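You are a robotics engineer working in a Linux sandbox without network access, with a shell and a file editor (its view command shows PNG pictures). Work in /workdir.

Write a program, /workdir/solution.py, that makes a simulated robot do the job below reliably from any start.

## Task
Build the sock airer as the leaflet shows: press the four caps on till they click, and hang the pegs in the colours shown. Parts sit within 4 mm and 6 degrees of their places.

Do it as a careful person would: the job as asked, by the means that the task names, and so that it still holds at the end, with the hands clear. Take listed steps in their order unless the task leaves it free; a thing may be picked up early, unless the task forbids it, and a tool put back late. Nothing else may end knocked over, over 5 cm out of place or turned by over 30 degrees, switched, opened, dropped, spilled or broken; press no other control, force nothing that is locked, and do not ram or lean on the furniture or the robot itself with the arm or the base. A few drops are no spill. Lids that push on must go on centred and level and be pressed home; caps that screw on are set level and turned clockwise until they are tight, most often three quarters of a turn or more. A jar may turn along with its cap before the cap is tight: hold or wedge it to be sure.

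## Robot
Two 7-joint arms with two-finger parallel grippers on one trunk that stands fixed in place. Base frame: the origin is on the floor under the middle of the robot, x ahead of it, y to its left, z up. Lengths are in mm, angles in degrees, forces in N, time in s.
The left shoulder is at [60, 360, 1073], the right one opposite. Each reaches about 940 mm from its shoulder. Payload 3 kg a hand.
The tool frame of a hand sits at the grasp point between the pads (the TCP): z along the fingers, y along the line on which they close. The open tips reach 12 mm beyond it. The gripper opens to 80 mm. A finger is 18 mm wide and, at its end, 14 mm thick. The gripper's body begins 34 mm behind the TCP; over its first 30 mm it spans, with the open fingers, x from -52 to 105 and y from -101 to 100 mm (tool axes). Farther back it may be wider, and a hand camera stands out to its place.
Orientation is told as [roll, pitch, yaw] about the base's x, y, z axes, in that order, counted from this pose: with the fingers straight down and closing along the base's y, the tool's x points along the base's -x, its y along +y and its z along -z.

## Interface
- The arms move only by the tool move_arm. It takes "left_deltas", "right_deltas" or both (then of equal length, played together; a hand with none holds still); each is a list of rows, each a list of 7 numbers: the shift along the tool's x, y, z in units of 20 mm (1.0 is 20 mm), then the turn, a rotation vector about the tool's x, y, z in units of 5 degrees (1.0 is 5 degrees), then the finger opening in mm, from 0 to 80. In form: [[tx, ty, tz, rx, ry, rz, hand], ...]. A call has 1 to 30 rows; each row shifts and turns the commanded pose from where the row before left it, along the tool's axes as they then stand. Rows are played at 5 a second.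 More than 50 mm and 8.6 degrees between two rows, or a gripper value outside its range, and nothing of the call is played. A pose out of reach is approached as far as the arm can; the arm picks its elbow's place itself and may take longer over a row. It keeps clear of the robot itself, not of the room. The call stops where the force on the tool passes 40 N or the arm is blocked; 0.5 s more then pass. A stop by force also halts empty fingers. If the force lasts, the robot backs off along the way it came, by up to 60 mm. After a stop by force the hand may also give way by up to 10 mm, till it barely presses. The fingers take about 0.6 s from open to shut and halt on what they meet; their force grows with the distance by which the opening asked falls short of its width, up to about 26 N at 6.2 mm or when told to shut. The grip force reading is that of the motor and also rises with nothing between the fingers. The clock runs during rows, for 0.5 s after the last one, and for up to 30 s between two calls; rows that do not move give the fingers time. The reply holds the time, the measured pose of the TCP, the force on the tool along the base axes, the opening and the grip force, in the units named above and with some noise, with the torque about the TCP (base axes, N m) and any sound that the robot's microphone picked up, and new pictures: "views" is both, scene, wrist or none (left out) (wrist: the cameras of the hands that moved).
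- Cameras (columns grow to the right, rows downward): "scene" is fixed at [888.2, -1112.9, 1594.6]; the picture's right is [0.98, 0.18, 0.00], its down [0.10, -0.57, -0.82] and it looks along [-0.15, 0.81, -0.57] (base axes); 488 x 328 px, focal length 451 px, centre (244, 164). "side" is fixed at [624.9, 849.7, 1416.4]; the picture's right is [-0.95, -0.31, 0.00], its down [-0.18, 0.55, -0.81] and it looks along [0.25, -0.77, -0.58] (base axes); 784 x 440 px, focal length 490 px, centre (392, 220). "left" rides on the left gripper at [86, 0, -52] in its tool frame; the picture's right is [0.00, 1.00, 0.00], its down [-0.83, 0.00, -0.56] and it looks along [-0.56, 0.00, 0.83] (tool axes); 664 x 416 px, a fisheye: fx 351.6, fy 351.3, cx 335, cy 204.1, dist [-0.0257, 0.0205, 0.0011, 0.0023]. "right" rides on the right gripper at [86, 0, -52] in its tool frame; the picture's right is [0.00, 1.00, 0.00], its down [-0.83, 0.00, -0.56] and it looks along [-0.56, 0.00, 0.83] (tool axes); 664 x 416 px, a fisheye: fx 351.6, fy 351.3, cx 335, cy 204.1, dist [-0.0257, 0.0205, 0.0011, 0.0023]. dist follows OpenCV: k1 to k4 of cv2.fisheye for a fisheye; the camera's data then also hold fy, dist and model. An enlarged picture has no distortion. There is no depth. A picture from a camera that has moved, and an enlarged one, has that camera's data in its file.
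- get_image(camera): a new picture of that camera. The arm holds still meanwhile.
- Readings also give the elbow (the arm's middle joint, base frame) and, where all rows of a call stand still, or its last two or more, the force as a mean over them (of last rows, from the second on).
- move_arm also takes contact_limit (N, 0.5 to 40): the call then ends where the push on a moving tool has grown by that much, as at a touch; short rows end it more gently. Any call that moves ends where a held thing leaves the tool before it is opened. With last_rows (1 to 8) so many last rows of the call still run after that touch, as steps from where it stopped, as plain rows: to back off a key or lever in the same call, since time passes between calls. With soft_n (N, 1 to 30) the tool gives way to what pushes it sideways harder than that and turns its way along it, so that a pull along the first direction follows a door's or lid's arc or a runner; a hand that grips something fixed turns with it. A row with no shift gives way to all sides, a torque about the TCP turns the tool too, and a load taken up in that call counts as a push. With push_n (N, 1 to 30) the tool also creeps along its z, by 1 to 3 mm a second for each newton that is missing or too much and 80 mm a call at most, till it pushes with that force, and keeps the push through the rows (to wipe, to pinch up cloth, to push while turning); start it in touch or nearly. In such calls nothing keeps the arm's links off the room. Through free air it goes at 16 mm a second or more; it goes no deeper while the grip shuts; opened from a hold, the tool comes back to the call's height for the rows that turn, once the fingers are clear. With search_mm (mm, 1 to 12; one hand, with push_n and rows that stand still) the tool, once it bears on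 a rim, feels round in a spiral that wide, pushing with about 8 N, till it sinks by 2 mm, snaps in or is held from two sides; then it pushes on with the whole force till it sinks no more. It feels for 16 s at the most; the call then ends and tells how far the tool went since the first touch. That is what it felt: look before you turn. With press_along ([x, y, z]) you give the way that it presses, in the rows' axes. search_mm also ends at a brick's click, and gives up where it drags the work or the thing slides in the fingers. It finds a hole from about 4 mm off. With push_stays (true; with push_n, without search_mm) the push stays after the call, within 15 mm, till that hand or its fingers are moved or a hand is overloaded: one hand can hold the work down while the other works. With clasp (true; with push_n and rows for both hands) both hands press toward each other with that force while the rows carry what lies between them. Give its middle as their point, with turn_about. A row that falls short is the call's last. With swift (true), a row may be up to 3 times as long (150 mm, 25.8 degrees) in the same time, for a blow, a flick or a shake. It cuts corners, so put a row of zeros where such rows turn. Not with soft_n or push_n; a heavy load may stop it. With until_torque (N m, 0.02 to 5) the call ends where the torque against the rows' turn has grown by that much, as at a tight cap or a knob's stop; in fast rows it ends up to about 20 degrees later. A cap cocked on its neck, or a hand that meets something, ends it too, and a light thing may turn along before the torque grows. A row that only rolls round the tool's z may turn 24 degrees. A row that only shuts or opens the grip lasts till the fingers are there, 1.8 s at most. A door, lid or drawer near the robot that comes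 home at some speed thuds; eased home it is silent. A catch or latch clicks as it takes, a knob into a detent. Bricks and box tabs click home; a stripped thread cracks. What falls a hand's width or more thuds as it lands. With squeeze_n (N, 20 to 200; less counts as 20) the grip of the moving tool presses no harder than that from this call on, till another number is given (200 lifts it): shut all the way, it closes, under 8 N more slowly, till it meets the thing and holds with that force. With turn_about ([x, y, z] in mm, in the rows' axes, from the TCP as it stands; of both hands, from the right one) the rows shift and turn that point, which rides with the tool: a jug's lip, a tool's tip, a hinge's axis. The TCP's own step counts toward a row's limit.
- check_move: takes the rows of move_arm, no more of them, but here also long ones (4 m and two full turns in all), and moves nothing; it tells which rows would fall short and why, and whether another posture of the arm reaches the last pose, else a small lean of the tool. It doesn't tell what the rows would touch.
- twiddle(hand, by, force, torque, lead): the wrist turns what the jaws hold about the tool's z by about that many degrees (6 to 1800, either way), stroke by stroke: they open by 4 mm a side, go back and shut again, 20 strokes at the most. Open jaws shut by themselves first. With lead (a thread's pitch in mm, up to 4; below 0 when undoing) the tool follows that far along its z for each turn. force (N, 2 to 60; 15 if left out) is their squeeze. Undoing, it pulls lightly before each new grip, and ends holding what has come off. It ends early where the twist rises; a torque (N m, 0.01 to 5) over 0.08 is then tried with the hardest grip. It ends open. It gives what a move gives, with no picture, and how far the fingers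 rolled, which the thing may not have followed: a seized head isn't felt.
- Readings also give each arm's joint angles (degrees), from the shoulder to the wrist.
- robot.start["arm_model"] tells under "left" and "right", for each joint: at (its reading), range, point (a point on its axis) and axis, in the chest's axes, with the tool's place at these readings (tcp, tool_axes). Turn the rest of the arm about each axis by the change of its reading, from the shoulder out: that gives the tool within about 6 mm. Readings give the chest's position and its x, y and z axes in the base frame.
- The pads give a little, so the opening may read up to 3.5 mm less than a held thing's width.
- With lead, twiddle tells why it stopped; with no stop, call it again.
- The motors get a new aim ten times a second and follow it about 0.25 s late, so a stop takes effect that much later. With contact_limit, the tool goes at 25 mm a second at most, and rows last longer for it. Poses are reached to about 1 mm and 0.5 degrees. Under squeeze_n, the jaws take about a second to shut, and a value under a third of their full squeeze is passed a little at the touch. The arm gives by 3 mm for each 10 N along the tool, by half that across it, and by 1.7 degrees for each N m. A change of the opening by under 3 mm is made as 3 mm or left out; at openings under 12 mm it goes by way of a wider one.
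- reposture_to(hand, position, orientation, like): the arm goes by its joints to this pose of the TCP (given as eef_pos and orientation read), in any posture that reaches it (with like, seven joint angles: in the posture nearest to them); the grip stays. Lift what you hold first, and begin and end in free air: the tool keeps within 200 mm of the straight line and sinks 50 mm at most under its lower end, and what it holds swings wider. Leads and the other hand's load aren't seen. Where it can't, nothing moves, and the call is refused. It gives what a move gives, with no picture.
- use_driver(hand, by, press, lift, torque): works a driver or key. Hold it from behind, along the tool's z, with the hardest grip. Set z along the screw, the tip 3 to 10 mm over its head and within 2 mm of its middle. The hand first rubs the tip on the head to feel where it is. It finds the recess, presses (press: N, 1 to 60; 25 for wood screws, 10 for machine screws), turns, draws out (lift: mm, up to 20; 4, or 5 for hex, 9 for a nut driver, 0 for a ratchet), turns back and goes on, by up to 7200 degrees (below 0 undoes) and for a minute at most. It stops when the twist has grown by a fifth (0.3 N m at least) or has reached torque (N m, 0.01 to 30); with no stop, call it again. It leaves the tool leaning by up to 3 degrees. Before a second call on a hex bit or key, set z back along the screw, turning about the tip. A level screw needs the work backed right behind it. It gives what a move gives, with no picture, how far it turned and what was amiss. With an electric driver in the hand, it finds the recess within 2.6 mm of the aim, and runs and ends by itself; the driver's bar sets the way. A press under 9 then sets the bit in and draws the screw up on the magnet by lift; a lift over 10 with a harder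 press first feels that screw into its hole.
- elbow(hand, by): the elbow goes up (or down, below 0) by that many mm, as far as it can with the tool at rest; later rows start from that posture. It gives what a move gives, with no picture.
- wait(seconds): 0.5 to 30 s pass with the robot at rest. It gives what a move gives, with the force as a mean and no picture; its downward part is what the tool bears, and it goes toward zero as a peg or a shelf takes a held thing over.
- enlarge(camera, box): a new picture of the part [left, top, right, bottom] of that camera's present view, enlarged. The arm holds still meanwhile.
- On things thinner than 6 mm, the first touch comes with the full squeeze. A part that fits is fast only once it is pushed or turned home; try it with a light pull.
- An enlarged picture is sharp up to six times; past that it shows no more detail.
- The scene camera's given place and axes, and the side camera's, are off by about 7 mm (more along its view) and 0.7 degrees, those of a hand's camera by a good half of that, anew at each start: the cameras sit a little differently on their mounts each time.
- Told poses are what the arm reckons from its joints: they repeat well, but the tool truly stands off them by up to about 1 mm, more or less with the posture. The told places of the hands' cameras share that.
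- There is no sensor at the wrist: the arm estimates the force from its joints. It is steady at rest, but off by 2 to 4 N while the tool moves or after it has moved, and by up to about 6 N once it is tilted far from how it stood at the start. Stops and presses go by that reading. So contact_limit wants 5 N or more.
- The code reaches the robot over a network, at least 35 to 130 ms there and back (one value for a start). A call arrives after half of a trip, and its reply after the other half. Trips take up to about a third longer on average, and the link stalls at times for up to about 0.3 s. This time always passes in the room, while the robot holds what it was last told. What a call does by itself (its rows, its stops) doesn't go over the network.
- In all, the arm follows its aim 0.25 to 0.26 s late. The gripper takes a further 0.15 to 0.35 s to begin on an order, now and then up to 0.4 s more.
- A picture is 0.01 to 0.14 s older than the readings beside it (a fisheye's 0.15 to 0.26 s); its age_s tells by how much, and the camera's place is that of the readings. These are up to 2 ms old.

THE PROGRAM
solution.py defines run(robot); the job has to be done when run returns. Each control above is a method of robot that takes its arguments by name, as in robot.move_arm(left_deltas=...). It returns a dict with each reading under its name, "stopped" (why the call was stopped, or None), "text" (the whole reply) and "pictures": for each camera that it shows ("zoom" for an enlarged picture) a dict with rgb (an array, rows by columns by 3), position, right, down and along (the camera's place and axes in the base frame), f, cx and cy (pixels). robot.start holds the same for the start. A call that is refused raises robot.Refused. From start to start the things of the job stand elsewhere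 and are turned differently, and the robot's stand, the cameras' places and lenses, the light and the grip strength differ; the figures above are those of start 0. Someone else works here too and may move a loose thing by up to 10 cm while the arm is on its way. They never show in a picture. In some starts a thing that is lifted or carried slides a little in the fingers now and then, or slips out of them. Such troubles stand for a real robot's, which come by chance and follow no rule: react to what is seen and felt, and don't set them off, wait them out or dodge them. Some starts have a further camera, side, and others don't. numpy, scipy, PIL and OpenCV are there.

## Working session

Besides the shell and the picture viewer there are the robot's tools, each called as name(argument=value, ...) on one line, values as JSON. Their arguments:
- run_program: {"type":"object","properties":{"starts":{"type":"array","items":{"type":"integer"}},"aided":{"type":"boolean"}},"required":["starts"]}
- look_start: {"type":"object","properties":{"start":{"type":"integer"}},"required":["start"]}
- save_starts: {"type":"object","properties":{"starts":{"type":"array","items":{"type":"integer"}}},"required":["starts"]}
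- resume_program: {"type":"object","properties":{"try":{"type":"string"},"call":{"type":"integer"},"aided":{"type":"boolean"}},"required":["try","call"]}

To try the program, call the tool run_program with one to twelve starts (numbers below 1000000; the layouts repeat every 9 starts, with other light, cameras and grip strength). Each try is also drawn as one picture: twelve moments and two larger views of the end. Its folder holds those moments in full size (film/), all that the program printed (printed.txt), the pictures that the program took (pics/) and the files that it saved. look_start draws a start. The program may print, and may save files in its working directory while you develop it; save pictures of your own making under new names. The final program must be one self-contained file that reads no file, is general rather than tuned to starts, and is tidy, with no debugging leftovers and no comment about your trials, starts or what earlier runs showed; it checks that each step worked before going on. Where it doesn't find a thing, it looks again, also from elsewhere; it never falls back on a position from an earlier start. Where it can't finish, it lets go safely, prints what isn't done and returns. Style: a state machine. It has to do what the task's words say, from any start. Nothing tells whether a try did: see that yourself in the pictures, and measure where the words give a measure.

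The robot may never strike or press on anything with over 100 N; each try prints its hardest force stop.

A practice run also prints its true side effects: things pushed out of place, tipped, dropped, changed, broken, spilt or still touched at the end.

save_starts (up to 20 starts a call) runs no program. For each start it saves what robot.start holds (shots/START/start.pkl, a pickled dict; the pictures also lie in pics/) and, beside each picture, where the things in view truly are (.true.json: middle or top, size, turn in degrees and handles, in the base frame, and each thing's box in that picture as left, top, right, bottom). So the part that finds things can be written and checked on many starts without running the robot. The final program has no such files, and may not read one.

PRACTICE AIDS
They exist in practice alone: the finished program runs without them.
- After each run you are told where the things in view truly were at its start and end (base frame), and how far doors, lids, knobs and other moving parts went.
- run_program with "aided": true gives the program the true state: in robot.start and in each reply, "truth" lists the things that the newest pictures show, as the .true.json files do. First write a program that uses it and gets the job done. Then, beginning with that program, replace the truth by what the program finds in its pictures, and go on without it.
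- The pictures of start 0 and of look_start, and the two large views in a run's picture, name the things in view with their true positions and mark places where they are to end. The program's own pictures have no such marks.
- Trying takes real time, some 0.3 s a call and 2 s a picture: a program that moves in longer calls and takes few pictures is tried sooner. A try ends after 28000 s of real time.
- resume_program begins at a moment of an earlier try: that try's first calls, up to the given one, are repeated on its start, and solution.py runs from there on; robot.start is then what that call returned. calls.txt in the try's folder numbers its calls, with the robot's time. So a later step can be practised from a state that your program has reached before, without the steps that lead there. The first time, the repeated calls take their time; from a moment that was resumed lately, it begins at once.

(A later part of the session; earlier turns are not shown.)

```bash
cd /workdir; cat src/h_planning.py
```

```text
# --------------------------------------------------------------------------
# Choosing grasps, ways and viewpoints
# --------------------------------------------------------------------------

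TIP_GAP = 1.8        # between the finger tips and what a part rests on
BACKED_OFF = pose_of(-45 * UP)      # the hand comes and goes along its fingers
LIFT = {"leg": 35.0, "rail": 30.0, "bar": 30.0, "cap": 30.0, "peg": 42.0}
SINK = {"leg": SOCKET_TOP - TRAY_FLOOR, "rail": LEG_LENGTH - LEG_SHOULDER, "bar": LEG_LENGTH - LEG_SHOULDER - SLAT,
        "cap": LEG_LENGTH - LEG_SHOULDER - 2 * SLAT, "peg": PEG_NECK}
HOVER = 16.0         # a part is lined up this far above the mouth of its seat
SITE = flat_pose(688, 3, TABLE, 0)        # with the base here, the arms reach every seat
AIRER_BULK = placed_boxes(SITE, [box((-90, 90), (-145, 145), (0, 225))])
JAW_SLACKS = ((12, 0), (6, 4), (3, 10))      # how much wider than a part the fingers open, and at what cost
UNFIT = -1e3


def tip_reach(lean):
    """How high the TCP must be above a surface when the fingers lean by that much."""
    return TIP * abs(np.cos(np.radians(lean))) + FINGER_HALF * abs(np.sin(np.radians(lean))) + TIP_GAP


@dataclass
class Grasp:
    pose: np.ndarray     # the tool in the part's frame
    cost: float
    width: float = None  # of the part there, if that is not its full width


def leaning(lean, camera_high=True):
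    """Tool axes that come down from the +x side, closing along y."""
    return hand_axes(0, lean) if camera_high else hand_axes(180, -lean)


def slat_grasps(leans, offsets):
    return [Grasp(pose_of((offset, 0, tip_reach(lean) - SLAT / 2), hand_axes(0, lean)),
                  0.008 * lean ** 2 + 0.1 * abs(offset) + 2.0 * (lean < 0))
            for lean, offset in itertools.product(leans, offsets)]


def side_grasps(radius, leans, heights):
    """Grasps across a leg or shank; the lean counts from its axis."""
    return [Grasp(pose_of((tip_reach(90 - lean) - radius, 0, height), leaning(lean, camera_high)),
                  0.04 * abs(height - 85) + 0.03 * abs(lean - 65) + camera_high + 5.0 * (abs(height - 85) > 30))
            for lean, height, camera_high in itertools.product(leans, heights, (False, True))]


def knob_grasps(bottom, top):
    """Grasps on a cap or a peg's head, which may stand, lie or be upside down."""
    grasps = []
    for lean, camera_high in itertools.product((0, 10, 20, 30, 40, 50, 60, 90, 120, 135, 180), (True, False)):
        out = tip_reach(90 - lean) - 10 if 45 <= lean <= 135 else 0
        height = bottom + tip_reach(lean) if lean < 90 else top - tip_reach(lean) if lean > 90 else (bottom + top) / 2
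        steep = min(lean, 180 - lean)
        if camera_high or steep:
            grasps.append(Grasp(pose_of((out, 0, height), leaning(lean, camera_high)),
                                0.002 * steep ** 2 + 2.0 * (not camera_high)))
    return grasps


NEAR_MIDDLE = slat_grasps((-30, -15, 0, 10, 20, 30, 40), (-25, 0, 25))
GRASPS = {
    "leg": (side_grasps(8, (50, 55, 65, 75, 90, 100, 110, 120), (60, 75, 85, 100))
            + side_grasps(8, (70, 90, 110), (12, 35, 130, 162))),
    "rail": NEAR_MIDDLE + slat_grasps((-15, 0, 20), (-55, 55)),
    "bar": NEAR_MIDDLE + slat_grasps((-15, 0, 20), (-120, -100, -60, 60, 100, 120)),
    "cap": knob_grasps(1.2, CAP_HEIGHT), "peg": knob_grasps(PEG_NECK, PEG_LENGTH)}

# More grasps for parts in awkward places; they only serve to lay a part down elsewhere.
SPARE_GRASPS = {
    "leg": side_grasps(8, (37, 45, 130, 140), (35, 60, 85, 110, 135, 160)),
    "rail": slat_grasps((-45, 50), (-50, -25, 0, 25, 50)), "bar": slat_grasps((-45, 50), (-90, -45, 0, 45, 90)),
    "cap": [Grasp(pose_of(CAP_HEIGHT / 2 * UP, turn(X, 90)) @ grasp.pose, grasp.cost + 2)
            for grasp in side_grasps(10, (40, 60, 90, 120, 140), (0,))],
    "peg": [Grasp(grasp.pose, grasp.cost, 11.8) for grasp in side_grasps(6, (38, 50, 70, 90, 110, 130, 142), (20, 38, 54))]}
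SKEWS = (0, 25, -25, 50, -50)       # jaws that shut askew turn a lying part into line


def is_lying(kind, pose):
    return kind in ("rail", "bar") or abs(pose[2, 2]) < 0.7


def twists(kind, pose):
    """The turns of a part about itself that change nothing, and leave a way in for the grasps."""
    up = pose[2, :3]
    if kind in ("rail", "bar"):
        return np.array([pose_of(axes=turn(X, heading((up[2], -up[1]))) @ turn(UP, angle)) for angle in (0, 180)])
    angles = (heading(up),) if is_lying(kind, pose) else range(0, 360, 90 if kind == "leg" else 15)
    return np.array([pose_of(axes=turn(UP, angle)) for angle in angles])


def spread(tools, points):
    return points @ tools[..., :3, :3].swapaxes(-1, -2) + tools[..., None, :3, 3]


def ball_room(centres, radii, obstacles):
    """The least gap between any of the balls and the obstacles or the table."""
    return (np.minimum(obstacles.distance(centres), centres[..., 2] - TABLE) - radii).min(-1)


def hand_balls(opening, held=None):
    """The hand and what it holds, with some air round the palm."""
    items = [finger_balls(opening), PALM_BALLS + (0, 0, 0, 3)]
    return np.vstack(items if held is None else items + [balls(held, 0)])


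def hand_room(tools, opening, obstacles, held=None):
    bulk = hand_balls(opening, held)
    return ball_room(spread(tools, bulk[:, :3]), bulk[:, 3], obstacles)


def arm_room(arm, joints, obstacles):
    return ball_room(arm.kinematics.arm_balls(joints), arm.kinematics.link_balls[:, 3] + 5, obstacles)


def rate(arm, tools, opening, obstacles, rise, roomy=0.0):
    """Marks for working at these tool poses (UNFIT where the arm cannot), and the postures there.

    The hand has to get there from above, both straight down and along its fingers.
    """
    tools = np.asarray(tools)
    marks, postures = np.full(len(tools), UNFIT), np.zeros((len(tools), 7))
    wrists = spread(tools, np.array([[0, 0, -210.0]]))[:, 0]
    keep = np.flatnonzero((np.linalg.norm(wrists - arm.kinematics.shoulder, axis=1) < 790) & (tools[:, 2, 2] < 0.05))
    keep = keep[hand_room(tools[keep], opening, obstacles) > roomy - 0.5]
    back, room = tools @ BACKED_OFF, np.full(len(tools), np.inf)
    stages = [raised(tools, 6), (raised(tools, 6) + back) / 2, back]
    for stage in stages + [raised(poses, by) for by in (30, 65, 100, 135, 170) for poses in (tools, back)]:
        room[keep] = np.minimum(room[keep], hand_room(stage[keep], opening, obstacles))
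        keep = keep[room[keep] > 0.3]
    if len(keep):
        joints, margins = arm.kinematics.solve(tools[keep])
        for stage in (raised(tools, rise), back):
            margins = np.minimum(margins, arm.kinematics.solve(stage[keep], joints, 12)[1])
        elbow_room = arm_room(arm, joints, obstacles)       # the arm may settle in a posture a little unlike this
        room = np.minimum(room[keep], elbow_room)
        quality = (4 * np.sqrt(np.clip(margins, 0, 16)) + 6 * np.sqrt(np.clip(room, 0, 7))
                   - 0.2 * np.clip(35 - elbow_room, 0, 35))
        marks[keep], postures[keep] = np.where((margins > 0) & (room > 0.3), quality, UNFIT), joints
    return marks, postures


def seconds_between(a, b):
    """Roughly how long the arm needs between postures, in seconds."""
    return (np.abs(a - b) / (40, 40, 60, 40, 70, 50, 45)).max(-1)


@dataclass
class Holds:
    """The ways of one arm to hold a part at one pose, by grasp and twist."""
    grasps: list
    twists: np.ndarray
    marks: np.ndarray
    postures: np.ndarray
    openings: np.ndarray
    span: float          # the least opening at which the fingers pass the part

    def best(self):
        return self.marks.max(1)

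    @property
    def costs(self):
        return np.array([grasp.cost for grasp in self.grasps])


def holds_at(arm, kind, pose, grasps, obstacles, rise, skew=0):
    grips = np.array([grasp.pose for grasp in grasps])[:, None]
    tools = pose @ twists(kind, pose) @ grips
    tools[..., :3, :3] = turn(UP, skew) @ tools[..., :3, :3]
    in_line, size = tools @ inverse(grips), tools.shape[:2]
    width = (SHAPES[kind].width + 2 * FINGER_HALF * abs(np.sin(np.radians(skew)))) / np.cos(np.radians(skew))
    marks, postures, openings = np.full(size, UNFIT), np.zeros((*size, 7)), np.zeros(size)
    for slack, cost in JAW_SLACKS:
        if marks.max() < 27:
            tried, tried_postures = rate(arm, tools.reshape(-1, 4, 4), width + slack, obstacles, rise)
            better = tried.reshape(size) - cost > marks
            marks[better], postures[better] = tried[better.ravel()] - cost, tried_postures[better.ravel()]
            openings[better] = width + slack
    if skew:
        marks[obstacles.distance(spread(in_line, SHAPES[kind].core)).min(-1) < 4] = UNFIT
    return Holds(grasps, inverse(pose) @ in_line, marks, postures, openings, width)


@dataclass
class Transfer:
    """A part's way from where it lies to its seat (with a job) or to a spot on the table."""
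    mark: float
    arm: Arm
    part: Part
    grasp: Grasp
    first_twist: np.ndarray
    last_twist: np.ndarray
    first_opening: float
    last_opening: float
    span: float
    job: Job = None
    spot: np.ndarray = None
    origin: np.ndarray = None

    @property
    def pick(self):
        return self.part.pose @ self.first_twist @ self.grasp.pose


def best_transfer(arm, part, first, last, costs):
    """The best grasp that suits both ends, or None."""
    marks = first.marks[:, :, None] + last.marks[:, None, :] - np.asarray(costs)[:, None, None]
    marks -= seconds_between(first.postures[:, :, None], last.postures[:, None, :])
    marks -= 0.5 * seconds_between(first.postures, arm.joints)[:, :, None]
    g, a, b = np.unravel_index(np.argmax(marks), marks.shape)
    if marks[g, a, b] < UNFIT / 2:
        return None
    return Transfer(marks[g, a, b], arm, part, first.grasps[g], first.twists[g, a], last.twists[g, b],
                    first.openings[g, a], last.openings[g, b], first.span)


def suits_seat(kind, grasp):
    """A slat has to be held near its middle, and a leg so that the camera sees its socket."""
    if kind == "leg":
        return 0 < place(inverse(grasp.pose), -25 * UP)[0] < 80 and 55 < grasp.pose[2, 3] < 105
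    return abs(grasp.pose[0, 3]) < 30


def seat_costs(kind, grasps):
    return [grasp.cost if suits_seat(kind, grasp) else 1e4 for grasp in grasps]


def top(transfers):
    return max(filter(None, transfers), key=lambda transfer: transfer.mark, default=None)


class Planner:
    def __init__(self, scene, arms):
        self.scene, self.arms = scene, arms

    def picks(self, arm, part, grasps, skew=0, more=()):
        obstacles = Boxes(self.scene.boxes(part) + list(more))
        return holds_at(arm, part.kind, part.pose, grasps, obstacles, LIFT[part.kind], skew)

    def seats(self, arm, job, *without):
        obstacles = Boxes(self.scene.boxes(*without))
        return holds_at(arm, job.kind, self.scene.goal(job), GRASPS[job.kind], obstacles, SINK[job.kind] + HOVER)

    def direct(self, job, parts):
        """The best way to bring one of these parts straight to the job's seat."""
        grasps, found = GRASPS[job.kind], []
        for arm in self.arms:
            last = self.seats(arm, job)
            if last.best().max() > UNFIT:
                found += [best_transfer(arm, part, self.picks(arm, part, grasps), last, seat_costs(job.kind, grasps))
                          for part in parts]
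        transfer = top(found)
        if transfer:
            transfer.job = job
        return transfer

    def roomiest_opening(self, transfer):
        """The opening that keeps the fingers farthest from both the part and its neighbours."""
        obstacles, rooms = Boxes(self.scene.boxes(transfer.part)), {}
        for slack in (3, 6, 9, 12):
            fingers = finger_balls(transfer.span + slack)
            room = (obstacles.distance(place(transfer.pick, fingers[:, :3])) - fingers[:, 3]).min()
            rooms[transfer.span + slack] = min(slack / 2, room)
        opening = max(rooms, key=rooms.get)
        if rooms[opening] < -0.5:
            raise Trouble(f"there is no room for the fingers beside the {transfer.part.kind}")
        return opening

    def lift_for(self, part):
        """How far the part has to be lifted to come clear of what it lies on or in; 0 if it lies under something."""
        if not part.askew:
            return LIFT[part.kind]
        obstacles, rises = Boxes(self.scene.boxes(part)), np.arange(0, 260, 6)
        rooms = np.array([obstacles.distance(part.skin + rise * UP).min() for rise in rises])
        if part.kind != "peg" and rooms.min() < min(rooms[0], 0) - 3:
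            return 0
        return rises[np.argmax((rooms > 10) & (rises >= LIFT[part.kind]))] or LIFT[part.kind]

    def spots(self, part, resting, obstacles, near):
        """Free places on the table for a part, the roomy and near ones first."""
        yaws = (0,) if part.kind in ("cap", "peg") and abs(resting[2, 2]) > 0.9 else range(0, 360, 30)
        yaws = [yaw for yaw in yaws if yaw < 180 or part.kind not in ("rail", "bar")]
        places = grid(np.arange(630, 880, 35), np.arange(-595, 600, 35), yaws)
        poses = np.array([flat_pose(x, y, TABLE, yaw) @ resting for x, y, yaw in places])
        skins = spread(poses, part.shape.skin[:: 1 + len(part.shape.skin) // 40])
        room = np.minimum(self.scene.ground[cells_of(skins)].min(1), obstacles.distance(skins).min(1))
        costs = np.linalg.norm(places[:, :2] - near[:2], axis=1) / 80 - np.minimum(room, 45) / 6
        costs += np.maximum(places[:, 0] - 780, 0) / 30
        order = [k for k in np.argsort(costs) if room[k] > 14]
        return poses[order], costs[order]

    def onward(self, job):
        """For each arm, the marks of the grasps at the job's seat once the base is at its site."""
        with self.scene.airer_at(SITE):
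            return {arm: self.seats(arm, job, *self.scene.loose).best() - seat_costs(job.kind, GRASPS[job.kind])
                    for arm in self.arms}

    def relay(self, job, parts, keep_out=()):
        """The best way to lay one of these parts down where it can be taken on to the job's seat."""
        kind = job.kind
        onward = self.onward(job)
        attempts = [(GRASPS[kind], 0)] + [(GRASPS[kind] + SPARE_GRASPS[kind], skew) for skew in SKEWS]
        for grasps, skew in attempts:
            firsts = [(arm, part, self.picks(arm, part, grasps, skew))
                      for arm in self.arms for part in parts if not skew or is_lying(kind, part.pose)]
            firsts.sort(key=lambda item: -(item[2].best() - item[2].costs).max())
            for (arm, part, first), resting in itertools.product(firsts[:3], LAID_DOWN[kind]):
                obstacles = Boxes(self.scene.boxes(part) + list(keep_out))
                transfer = self.by_way_of(arm, part, first, resting, obstacles, onward)
                if transfer:
                    return transfer
        return None

    def best_at_spots(self, arm, kind, spots, grasps, marks, obstacles):
        """For each spot, the best total of the arm's better grasps, which come with these marks."""
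        turns = twists(kind, spots[0])
        turns, grips = turns[:: 1 + len(turns) // 8, None], np.array([grasp.pose for grasp in grasps])
        opening = SHAPES[kind].width + 12
        possible = hand_room(spots[0] @ turns @ grips, opening, Boxes([])).max(0) > 0
        chosen = [g for g in np.argsort(-marks) if marks[g] > UNFIT / 2 and possible[g]][:8]
        if not chosen:
            return np.full(len(spots), UNFIT)
        tools = spots[:, None, None] @ turns @ grips[chosen]
        there, _ = rate(arm, tools.reshape(-1, 4, 4), opening, obstacles, LIFT[kind])
        return (there.reshape(tools.shape[:3]) + marks[chosen]).max((1, 2))

    def by_way_of(self, arm, part, first, resting, obstacles, onward):
        kind, marks = part.kind, first.best() - first.costs
        if marks.max() < UNFIT / 2:
            return None
        spots, spot_costs = self.spots(part, resting, obstacles, part.centre)
        totals = np.full(len(spots), UNFIT)
        perfect = marks.max() + max(later.max() for later in onward.values()) + 60
        for start in range(0, min(len(spots), 600), 50):
            batch = slice(start, start + 50)
            totals[batch] = self.best_at_spots(arm, kind, spots[batch], first.grasps, marks, obstacles)
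            if totals[batch].max() > UNFIT / 2:
                totals[batch] += np.max([self.best_at_spots(other, kind, spots[batch], GRASPS[kind], later, obstacles)
                                         for other, later in onward.items()], axis=0)
            if totals.max() > perfect - 2 - start / 25:
                break
        if not len(spots) or totals.max() < UNFIT / 2:
            return None
        spot = spots[np.argmax(totals - spot_costs)]
        last = holds_at(arm, kind, spot, first.grasps, obstacles, LIFT[kind])
        transfer = best_transfer(arm, part, first, last, first.costs)
        if transfer:
            transfer.spot = spot
        return transfer

    def viewpoint(self, point, distance, arms, hiding, yaws=range(0, 360, 30)):
        """An arm and a pose from which its camera sees the point from about that far."""
        obstacles, choices = Boxes(self.scene.boxes()), []
        angles = grid(yaws, (-15, 0, 15, 30), (1, 1.3, 1.7))
        for arm in arms:
            aims = [arm.mount[:3, 3] + share * distance * unit(arm.mount[:3, 2] + 0.1 * X) for share in angles[:, 2]]
            tools = np.array([pose_of(point, hand_axes(yaw, lean)) @ pose_of(-aim)
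                              for (yaw, lean, _), aim in zip(angles, aims)])
            marks, postures = rate(arm, tools, arm.opening, obstacles, 0, roomy=12)
            marks -= seconds_between(postures, arm.joints) + 12 * angles[:, 2] + 4 * arm.parked
            for k in np.argsort(-marks)[:12]:
                hidden = Boxes(hiding).hide(place(tools[k], arm.mount[:3, 3]), point + ring(10, 0, count=6)).mean()
                choices.append((marks[k] - 40 * hidden, arm, tools[k]))
        mark, arm, tool = max(choices, key=lambda choice: choice[0])
        if mark < UNFIT / 2:
            raise Trouble("there is no place to look from")
        return arm, tool

    def route(self, arm, target):
        """A clear way for the hand, with what it holds, to the target."""
        kinematics, obstacles = arm.kinematics, Boxes(self.scene.boxes(arm.load))
        held = place(arm.hold, arm.load.shape.skin) if arm.load else None
        (posture, _), end_margins = kinematics.solve([target, arm.pose], [kinematics.first_guess(target[None])[0], arm.joints])
        count = int(np.clip(seconds_between(arm.joints, posture) * 8, 6, 40))
        shares = np.linspace(0, 1, count)
        postures = arm.joints + shares[:, None] * (posture - arm.joints)
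        curve = kinematics.links(postures)[-1] @ kinematics.tool
        curve = np.array([between(arm.pose @ inverse(curve[0]) @ pose, target @ inverse(curve[-1]) @ pose, share)
                          for pose, share in zip(curve, shares)])

        def room(poses):
            return hand_room(np.array(poses), arm.opening, obstacles, held)

        def free_rises(pose):
            rises = np.arange(0, 250, 10)
            rooms = room([raised(pose, rise) for rise in rises])
            free = np.minimum.accumulate(rooms) > min(rooms[0] - 0.5, 3)
            return [rise for rise, ok in zip(rises, free) if ok and rise in (0, 30, 60, 100, 160, 240)]

        end_rooms = room([arm.pose, target])
        ways = grid(free_rises(arm.pose), free_rises(target), (0, 40, 90, 160), (0, 70, 150))
        for wanted in (28, 14):
            for first, last, hump, draw_in in sorted(ways, key=lambda way: way @ (1, 1, 0.8, 2.5)):
                way, bulge = curve.copy(), 4 * shares * (1 - shares)
                way[:, 2, 3] += first + (last - first) * shares + hump * bulge
                way[:, 0, 3] -= draw_in * bulge
                from_ends = np.linalg.norm(way[:, None, :3, 3] - [arm.pose[:3, 3], target[:3, 3]], axis=2)
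                if np.any(room(way) < np.minimum(wanted, (end_rooms - 1 + 0.2 * from_ends).min(1))):
                    continue
                joints, margins = kinematics.solve(way, postures, 10)
                if margins.min() > min(end_margins[1], 0) - 3 and arm_room(arm, joints[1:], obstacles).min() > 0:
                    return [*way, target]
        raise Trouble(f"there is no clear way for the {arm.name} arm")

    def laying_aside(self, parts, keep_out=()):
        """The way to lay the first of these parts that can be lifted on a free spot, or None."""
        transfers = (self.relay(self.scene.job_for(part), [part], [*keep_out, *AIRER_BULK])
                     for part in parts if self.lift_for(part))
        return next(filter(None, transfers), None)

    def caps_shut_in(self):
        """The caps that the built airer would leave no room to grasp."""
        return [part for part in self.scene.loose if part.kind == "cap"
                and max(self.picks(arm, part, GRASPS["cap"], more=AIRER_BULK).marks.max() for arm in self.arms) < 24]
```

```bash
cd /workdir; cat src/hh_hauling.py src/hi_fishing.py
```

```text
# --------------------------------------------------------------------------
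# Sliding the base along the table
# --------------------------------------------------------------------------

HOOK_GAP = 8.0           # between the fingers and the rim that they are to draw
SPANNER_BITE = 61.0      # how far the open fingers turn astride a bar before they bear on it
SWING_RADIUS = 80.0      # the airer is turned on a curve, which keeps its corners on the table


@dataclass
class Haul:
    """A way to slide the base: the tool in its frame, before and while it bears on it."""
    clear: np.ndarray
    bearing: np.ndarray
    opening: float = 80.0
    shuts: bool = False
    arm: Arm = None
    site: np.ndarray = None


def rim_hauls(way):
    """The open fingers draw the base by the inside of a rim."""
    side = 90 * round(heading(way) / 90)
    reach = np.abs(direction(side)[:2]) @ TRAY_HALF - 3 - HOOK_GAP - FINGER_HALF
    tools = [flat_pose(0, 0, 0, side) @ pose_of((reach, 0, TRAY_FLOOR + tip_reach(lean) + 0.5), axes)
             for lean in (0, 10, 20, 30) for axes in (hand_axes(0, lean), hand_axes(180, -lean))]
    return [Haul(tool, shifted(tool, (HOOK_GAP + 2) * direction(side))) for tool in tools]


def rail_hauls(way):
    """The hand pushes the airer sideways by the rear rail, which it holds down so that nothing tips."""
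    rail = (0, -np.sign(way[1]) * SOCKET_Y, TRAY_FLOOR + LEG_SHOULDER + SLAT / 2 + 9)
    tools = [pose_of(rail, hand_axes(yaw, lean)) for yaw in (0, 180) for lean in (0, 12, -12)]
    return [Haul(tool, tool, 44.0, shuts=True) for tool in tools]


def spanner_hauls(angle):
    """The open fingers turn the airer by a bar, as a spanner would."""
    bite, height = np.sign(angle) * SPANNER_BITE, TRAY_FLOOR + LEG_SHOULDER + 1.5 * SLAT + 3
    return [Haul(*(pose_of((x, 0, height), hand_axes(yaw + share * bite)) for share in (0.65, 1)))
            for x in ROWS.values() for yaw in (90, -90)]


def slid(start, end, share):
    """A pose on the arc from one place of the base to another."""
    change = inverse(start) @ end
    angle = heading(change[:3, 0])
    chord = change[:3, 3] * share * np.sinc(share * angle / 360) / np.sinc(angle / 360)
    return start @ pose_of(turn(UP, (share - 1) * angle / 2) @ chord, turn(UP, share * angle))


def swung(pose, angle, side):
    pivot = pose_of(side * SWING_RADIUS * Y)
    return pose @ pivot @ flat_pose(0, 0, 0, angle) @ inverse(pivot)


class Hauler:
    """Plans the base's ways; a way is a list of the places where it stops."""

    def __init__(self, scene, arms):
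        self.scene, self.arms = scene, arms

    def way_home(self):
        """To the site; an airer is swung square first, and then shifted sideways."""
        base = self.scene.base.pose
        yaw = heading(base[:3, 0])
        if not self.scene.fitted:
            return [SITE] if np.abs(base - SITE)[:2, 3].max() > 14 or abs(yaw) > 6 else []
        way = [swung(base, -yaw, np.sign(yaw))] if abs(yaw) > 8 else []
        return way + [SITE] * int(abs([base, *way][-1][1, 3] - SITE[1, 3]) > 25)

    def ways_aside(self):
        """The clear ways to other places for the airer, each with what it costs."""
        base = self.scene.base.pose
        if abs(heading(base[:3, 0])) > 8:
            return []
        shifts = [[shifted(SITE, y * Y)] for y in range(-350, 351, 70) if abs(SITE[1, 3] + y - base[1, 3]) > 45]
        swings = [way + [swung([base, *way][-1], 90 * side, side)] for way in [[]] + shifts for side in (1, -1)]
        return [(len(way) + np.dot(apart(way[-1], SITE), (1 / 300, 1 / 45)) + len(self.parts_in(way, 0)), way)
                for way in shifts + swings if self.is_clear(way)]

    def sweep(self, way, margin=12):
        stops = [self.scene.base.pose, *way]
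        return [(raised(slid(start, end, share), 20), np.r_[TRAY_HALF + margin, 20])
                for start, end in zip(stops, way) for share in np.linspace(0, 1, 7)]

    def parts_in(self, way, margin=12):
        """The loose parts that the base would run into, the long bars last."""
        sweep = Boxes(self.sweep(way, margin))
        parts = [part for part in self.scene.loose if sweep.distance(part.skin).min() < 0 and not self.scene.rides(part)]
        return sorted(parts, key=lambda part: part.kind == "bar")

    def is_clear(self, way):
        hx, hy = TRAY_HALF
        rims = spread(np.array([pose for pose, _ in self.sweep(way)]), along_loop(rounded(hx, hy, 11, 0), 20)[0])
        return Boxes(self.scene.block).distance(rims).min() > 12 and self.scene.ground[cells_of(rims)].min() > 0

    def can_go_and_return(self, way):
        stops = [self.scene.base.pose, *way]
        for start, end in [*zip(stops, way), *zip(way, stops)]:
            with self.scene.airer_at(start):
                if not self.haul(end):
                    return False
        return True

    def haul(self, site):
        """The best way to take hold for the slide to the site, or None."""
        scene, base = self.scene, self.scene.base.pose
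        change = inverse(base) @ site
        way, angle = change[:3, 3], heading(change[:3, 0])
        if not all(job.done for job in scene.jobs if job.kind == "bar"):
            hauls = rim_hauls(way) if abs(angle) < 45 or not scene.fitted else []
        elif abs(angle) > 8:
            hauls = spanner_hauls(angle)
        else:
            hauls, site = rail_hauls(way), pose_of(site[:3, 3], base[:3, :3])
        choices = []
        for arm, haul in itertools.product(self.arms, hauls):
            first, postures = rate(arm, [base @ haul.clear], haul.opening, Boxes(scene.boxes()), 60)
            last, _ = rate(arm, [site @ haul.clear], haul.opening, Boxes(scene.boxes(*scene.airer)), 60)
            mark = first[0] + last[0] - seconds_between(postures[0], arm.joints)
            for share in np.linspace(0, 1, 5):
                if mark > UNFIT / 2:
                    postures, margins = arm.kinematics.solve([slid(base, site, share) @ haul.bearing], postures, 12)
                    mark += UNFIT * (margins[0] < 0)
            choices.append((mark, replace(haul, arm=arm, site=site)))
        mark, haul = max(choices, key=lambda choice: choice[0], default=(UNFIT, None))
        return haul if mark > UNFIT / 2 else None


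# --------------------------------------------------------------------------
# Fishing a part out of a tight place
# --------------------------------------------------------------------------

PALM = pose_of(-70 * UP)
JAW_OPENINGS = (44, 80)


@dataclass
class Touches:
    """Tool poses from which the fingers would shift a part, and its poses once they have."""
    opening: float
    tools: np.ndarray
    strokes: np.ndarray      # how the hand moves meanwhile
    outcomes: np.ndarray
    costs: np.ndarray

    def only(self, which):
        return Touches(self.opening, self.tools[which], self.strokes[which], self.outcomes[which], self.costs[which])

    @property
    def worth(self):
        return np.exp(-self.costs).sum()


@dataclass
class Catch:
    """An arm, one touch on a part, and the way from it out to free air."""
    arm: Arm
    part: Part
    touch: Touches
    way_out: list

    def room_from(self, other):
        return hand_room(np.array(self.way_out), self.touch.opening, Boxes(other.boxes)).min()

    def landing(self, planner, keep_out):
        """The transfer that lays the part down: level if the pinch allows it, else as it is held."""
        part, tool, held = self.part, self.touch.tools[0], self.touch.outcomes[0]
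        first = Holds([Grasp(inverse(held) @ tool, 0)], inverse(part.pose) @ held[None, None], np.zeros((1, 1)),
                      self.arm.joints[None, None], np.full((1, 1), self.touch.opening), part.shape.width)
        lowest = min(place(held, part.shape.corners)[:, 2].min(), place(tool, finger_balls(0)[:, :3])[:, 2].min() - 4)
        as_held = shifted(held, -np.r_[place(held, part.shape.centre)[:2], lowest])
        obstacles = Boxes(planner.scene.boxes(part) + keep_out + AIRER_BULK)
        onward = planner.onward(planner.scene.job_for(part))
        transfers = (planner.by_way_of(self.arm, part, first, resting, obstacles, onward)
                     for resting in (LAID_DOWN[part.kind][0], as_held))
        return next(filter(None, transfers), None)


def poses_of(positions, axes=np.eye(3)):
    poses = np.tile(np.eye(4), (len(positions), 1, 1))
    poses[:, :3, :3], poses[:, :3, 3] = axes, positions
    return poses


def swivels(points, angles, shifts):
    """The motions that turn things about these points, and then shift them."""
    turns = Rotation.from_rotvec(np.outer(angles, UP), degrees=True).as_matrix()
    return poses_of(points + shifts, turns) @ poses_of(-points)


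def fingers_at(part, pose, spots, yaws, chance):
    """Tool poses at spots on a part's axis, at any lean; the tips may stay high, at a cost."""
    leans, shallows = chance.uniform((-28, 0), (58, 1), (len(spots), 2)).T
    radii = np.where((part.kind == "cap") | (part.kind == "peg") & (spots[:, 2] > PEG_NECK), 10, 6)
    axes = Rotation.from_euler("ZY", np.c_[yaws, leans], degrees=True).as_matrix() @ FINGERS_DOWN
    offsets = np.outer(tip_reach(leans) - radii * (1 - shallows ** 2), UP) - axes[:, :, 2] * (6, 6, 0)
    return poses_of(place(pose, spots) + offsets, axes), 3 * shallows ** 2


def random_pinches(part, opening, chance, count):
    """The jaws may shut askew and off centre: they gather the part up as they shut."""
    skews, asides = chance.uniform(-1, 1, (2, count)) * [[55], [opening / 2 - 12]]
    if part.kind == "cap":
        pose, spots = pose_of(part.centre - CAP_HEIGHT / 2 * UP), np.tile(part.shape.centre, (count, 1))
        in_line, skews = chance.uniform(0, 360, count), 0 * skews
    else:
        pose, spots = part.pose @ twists(part.kind, part.pose)[0], chance.choice(part.shape.core[2:-1], count)
        in_line = heading(pose[:3, part.shape.axis]) + chance.choice((0, 180), count)
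    tools, costs = fingers_at(part, pose, spots, in_line, chance)
    jaws = swivels(tools[:, :3, 3], skews, 0)[:, :3, :3] @ tools[:, :3, 1:2]
    motions = swivels(place(pose, spots), skews, asides[:, None] * jaws[..., 0])
    costs += np.abs(skews) / 25 + np.abs(asides) / 12
    return Touches(opening, motions @ tools, np.zeros((count, 3)), motions @ pose, costs)


def random_nudges(part, chance, count):
    """The shut fingers push the part at its side or at an end, and it swings as it slides."""
    shape, is_cap = part.shape, part.kind == "cap"
    at_end, from_last = chance.random((2, count)) < [[0.3 * (not is_cap)], [0.5]]
    slants = chance.uniform(-1, 1, count) * np.where(at_end, 8, 90 if is_cap else 45)
    headings = heading(part.pose[:3, shape.axis]) + 180 * from_last + 90 * ~at_end + slants
    ways = np.c_[np.cos(np.radians(headings)), np.sin(np.radians(headings)), np.zeros(count)]
    spots = shape.core[np.where(at_end, -1 * from_last, chance.integers(0, len(shape.core), count))]
    spots = np.tile(shape.centre, (count, 1)) if is_cap else spots
    yaws = headings + 90 * chance.integers(0, 4, count) + chance.uniform(-1, 1, count) * np.where(at_end, 12, 45)
    tools, costs = fingers_at(part, part.pose, spots, yaws, chance)
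    lengths, run_ups, asides = chance.uniform((15, 0, -10), (70, 14, 10), (count, 3)).T
    lengths *= 1 + at_end
    tools = shifted(tools, (asides * at_end)[:, None] * np.cross(ways, UP) - (18 + run_ups[:, None]) * ways)
    points, outcomes = place(part.pose, spots), np.tile(part.pose, (count, 1, 1))
    for step in [lengths[:, None] * ways / 6] * 6:
        levers = points - spread(outcomes, shape.centre[None])[:, 0]
        swings = np.cross(levers, step)[:, 2] / (np.sum(levers ** 2, axis=1) + (0.4 * shape.length) ** 2)
        points, outcomes = points + step, swivels(points, np.degrees(swings) * ~at_end, step) @ outcomes
    return Touches(0, tools, (lengths + run_ups)[:, None] * ways, outcomes, costs + lengths / 100)


class Angler:
    """Finds pinches on a part, and ways to them, among all that stands there but the ignored parts."""

    def __init__(self, scene, part, ignored=()):
        self.scene, self.part, self.ignored = scene, part, ignored
        others = scene.boxes(part, *ignored)
        self.others, self.obstacles = Boxes(others), Boxes(others + part.boxes)
        # The part touches what it lies on, so its bulk is taken a little less than it is.
        self.bulk = np.vstack([balls(points, min(ball_room(place(part.pose, points), 0, self.others), radius) - 2)
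                               for points, radius in ((part.shape.skin, 0), (part.shape.core, 5.5))])
        self.chance = np.random.default_rng()

    def touches(self, count):
        """The sets of touches for which there is room."""
        for opening in JAW_OPENINGS:
            pinches = random_pinches(self.part, opening, self.chance, count)
            pinches = pinches.only(self.has_room(pinches.outcomes))
            for jaws in map(finger_balls, np.linspace(opening, 10, 4)):
                pinches = pinches.only(ball_room(spread(pinches.tools, jaws[:, :3]), jaws[:, 3], self.others) > 0.5)
            yield pinches.only(hand_room(pinches.tools, opening, self.obstacles) > 0.8)

    def has_room(self, poses):
        return ball_room(spread(poses, self.bulk[:, :3]), self.bulk[:, 3], self.others) > 0.8

    def room(self, tools, touches):
        """The clearance of the hand at these poses, with the part that each touch has put in it."""
        held = spread(tools @ inverse(touches.tools) @ touches.outcomes, self.bulk[:, :3])
        return np.minimum(hand_room(tools, touches.opening, self.obstacles), ball_room(held, self.bulk[:, 3], self.others))

    def reaches(self, arm, tools, guess=None):
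        """Which of these poses the arm can take, and its postures there."""
        if not len(tools):
            return np.zeros(0, bool), np.zeros((0, 7))
        postures, margins = arm.kinematics.solve(tools, guess, 16 if guess is None else 4)
        return (margins > 0) & (arm_room(arm, postures, self.obstacles) > 0), postures

    def prospects(self, arms, count=4000):
        """Each arm with the touches that it can reach; the best first."""
        found = []
        for touches in self.touches(count):
            touches = touches.only(slice(count // 12))
            for arm in arms:
                reached, postures = self.reaches(arm, touches.tools)
                if touches.strokes.any():
                    reached &= self.reaches(arm, shifted(touches.tools, touches.strokes), postures)[0]
                if reached.any():
                    found.append((arm, touches.only(reached)))
        return sorted(found, key=lambda item: -item[1].worth)

    def promising(self, arms):
        return self.prospects(arms)

    def catch(self, arms):
        for arm, touches in self.promising(arms):
            root, way = self.wriggle(arm, touches)
            if way:
                touch = touches.only([root])
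                return Catch(arm, self.part, touch, [shifted(way[0], touch.strokes[0])] + self.smoothed(way, touch))
        return None

    def wriggle(self, arm, touches, rounds=90, brood=300):
        """Grows a tree of small steps from the touches till one gets to where the hand can rise freely."""
        chance, poses = self.chance, touches.tools
        roots, parents = np.arange(len(poses)), np.full(len(poses), -1)
        rooms, postures = self.room(poses, touches), self.reaches(arm, poses)[1]
        for _ in range(rounds):
            palms = (poses @ PALM)[:, :3, 3]
            _, cells, crowds = np.unique(np.c_[palms // 15, poses[:, :2, 1] // 0.12], axis=0,
                                         return_inverse=True, return_counts=True)
            outward = np.linalg.norm((palms - self.scene.base.centre)[:, :2], axis=1)
            odds = np.exp(outward / 25 + np.minimum(rooms, 8) / 4 - touches.costs[roots]) / crowds[cells.ravel()] ** 2
            picked = chance.choice(len(poses), brood, p=odds / odds.sum())
            turns = Rotation.from_rotvec(chance.uniform(-2.5, 2.5, (brood, 3)), degrees=True).as_matrix()
            steps = poses_of(chance.uniform(-8, 8, (brood, 3)) * chance.choice((0.4, 1), (brood, 1)), turns)
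            new = poses[picked] @ PALM @ steps @ inverse(PALM)
            new_rooms = self.room(new, touches.only(roots[picked]))
            keep = np.flatnonzero(new_rooms > np.minimum(rooms[picked], 3))
            reached, new_postures = self.reaches(arm, new[keep], postures[picked[keep]])
            keep = keep[reached]
            free = len(poses) + np.flatnonzero(new_rooms[keep] > 15)
            poses, postures = np.vstack([poses, new[keep]]), np.vstack([postures, new_postures[reached]])
            rooms = np.r_[rooms, new_rooms[keep]]
            roots, parents = np.r_[roots, roots[picked[keep]]], np.r_[parents, picked[keep]]
            for rise in range(20, 260, 20):
                free = free[self.room(raised(poses[free], rise), touches.only(roots[free])) > 15]
            if len(free):
                chain = [min(free, key=lambda k: touches.costs[roots[k]])]
                while parents[chain[0]] >= 0:
                    chain.insert(0, parents[chain[0]])
                return chain[0], list(poses[chain])
        return None, None

    def smoothed(self, way, touch):
        for _, k in itertools.product(range(8), range(1, len(way) - 1)):
            middle = between(way[k - 1], way[k + 1], 0.5)
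            before, after = self.room(np.array([way[k], middle]), touch)
            way[k] = middle if after >= min(before, 6) else way[k]
        return way


class Nudger(Angler):
    """Finds nudges that bring a part to where it can be pinched."""

    def touches(self, count):
        nudges = random_nudges(self.part, self.chance, 3 * count)
        nudges = nudges.only(self.has_room(nudges.outcomes))
        nudges = nudges.only(self.scene.ground[cells_of(spread(nudges.outcomes, self.part.shape.core))].min(1) > 5)
        nudges = nudges.only(self.room(nudges.tools, nudges) > 1.5)
        for share in np.linspace(1, 0, 10, endpoint=False):
            nudges = nudges.only(hand_room(shifted(nudges.tools, share * nudges.strokes), 0, self.others) > 1)
        yield nudges

    def room(self, tools, touches):
        return hand_room(tools, 0, self.obstacles)

    def promising(self, arms):
        """Of each arm's best nudges, those after which a hand can reach a pinch."""
        found = []
        for arm, nudges in self.prospects(arms):
            nudges = nudges.only(np.argsort(nudges.costs - np.linalg.norm(nudges.strokes, axis=1) / 50)[:30])
            anglers = (Angler(self.scene, replace(self.part, pose=pose), [self.part, *self.ignored])
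                       for pose in nudges.outcomes)
            worths = np.array([sum(touches.worth for _, touches in angler.prospects(arms, 800)) for angler in anglers])
            if worths.any():
                costs = nudges.costs - np.log(np.clip(worths, 1e-3, 4))
                found.append((arm, replace(nudges, costs=costs).only((worths > 0) & (costs < costs.min() + 1.5))))
        return sorted(found, key=lambda item: item[1].costs.min())


def way_to_free(part, hauler, tactic):
    """The airer's way to the place where this tactic works best on the part, or None."""
    scene, arms, choices = hauler.scene, hauler.arms, []
    ignored = scene.pegs_round(part)
    for cost, way in hauler.ways_aside():
        with scene.airer_at(way[-1]):
            prospects = tactic(scene, part, ignored).prospects(arms, 2000)
        if prospects:
            choices.append((cost - min(np.log(prospects[0][1].worth), 3), way))
    ways = (way for _, way in sorted(choices, key=lambda choice: choice[0]) if hauler.can_go_and_return(way))
    for way in itertools.islice(ways, 5):
        with scene.airer_at(way[-1]):
            if tactic(scene, part, ignored).catch(arms):
                return way
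    return None
```

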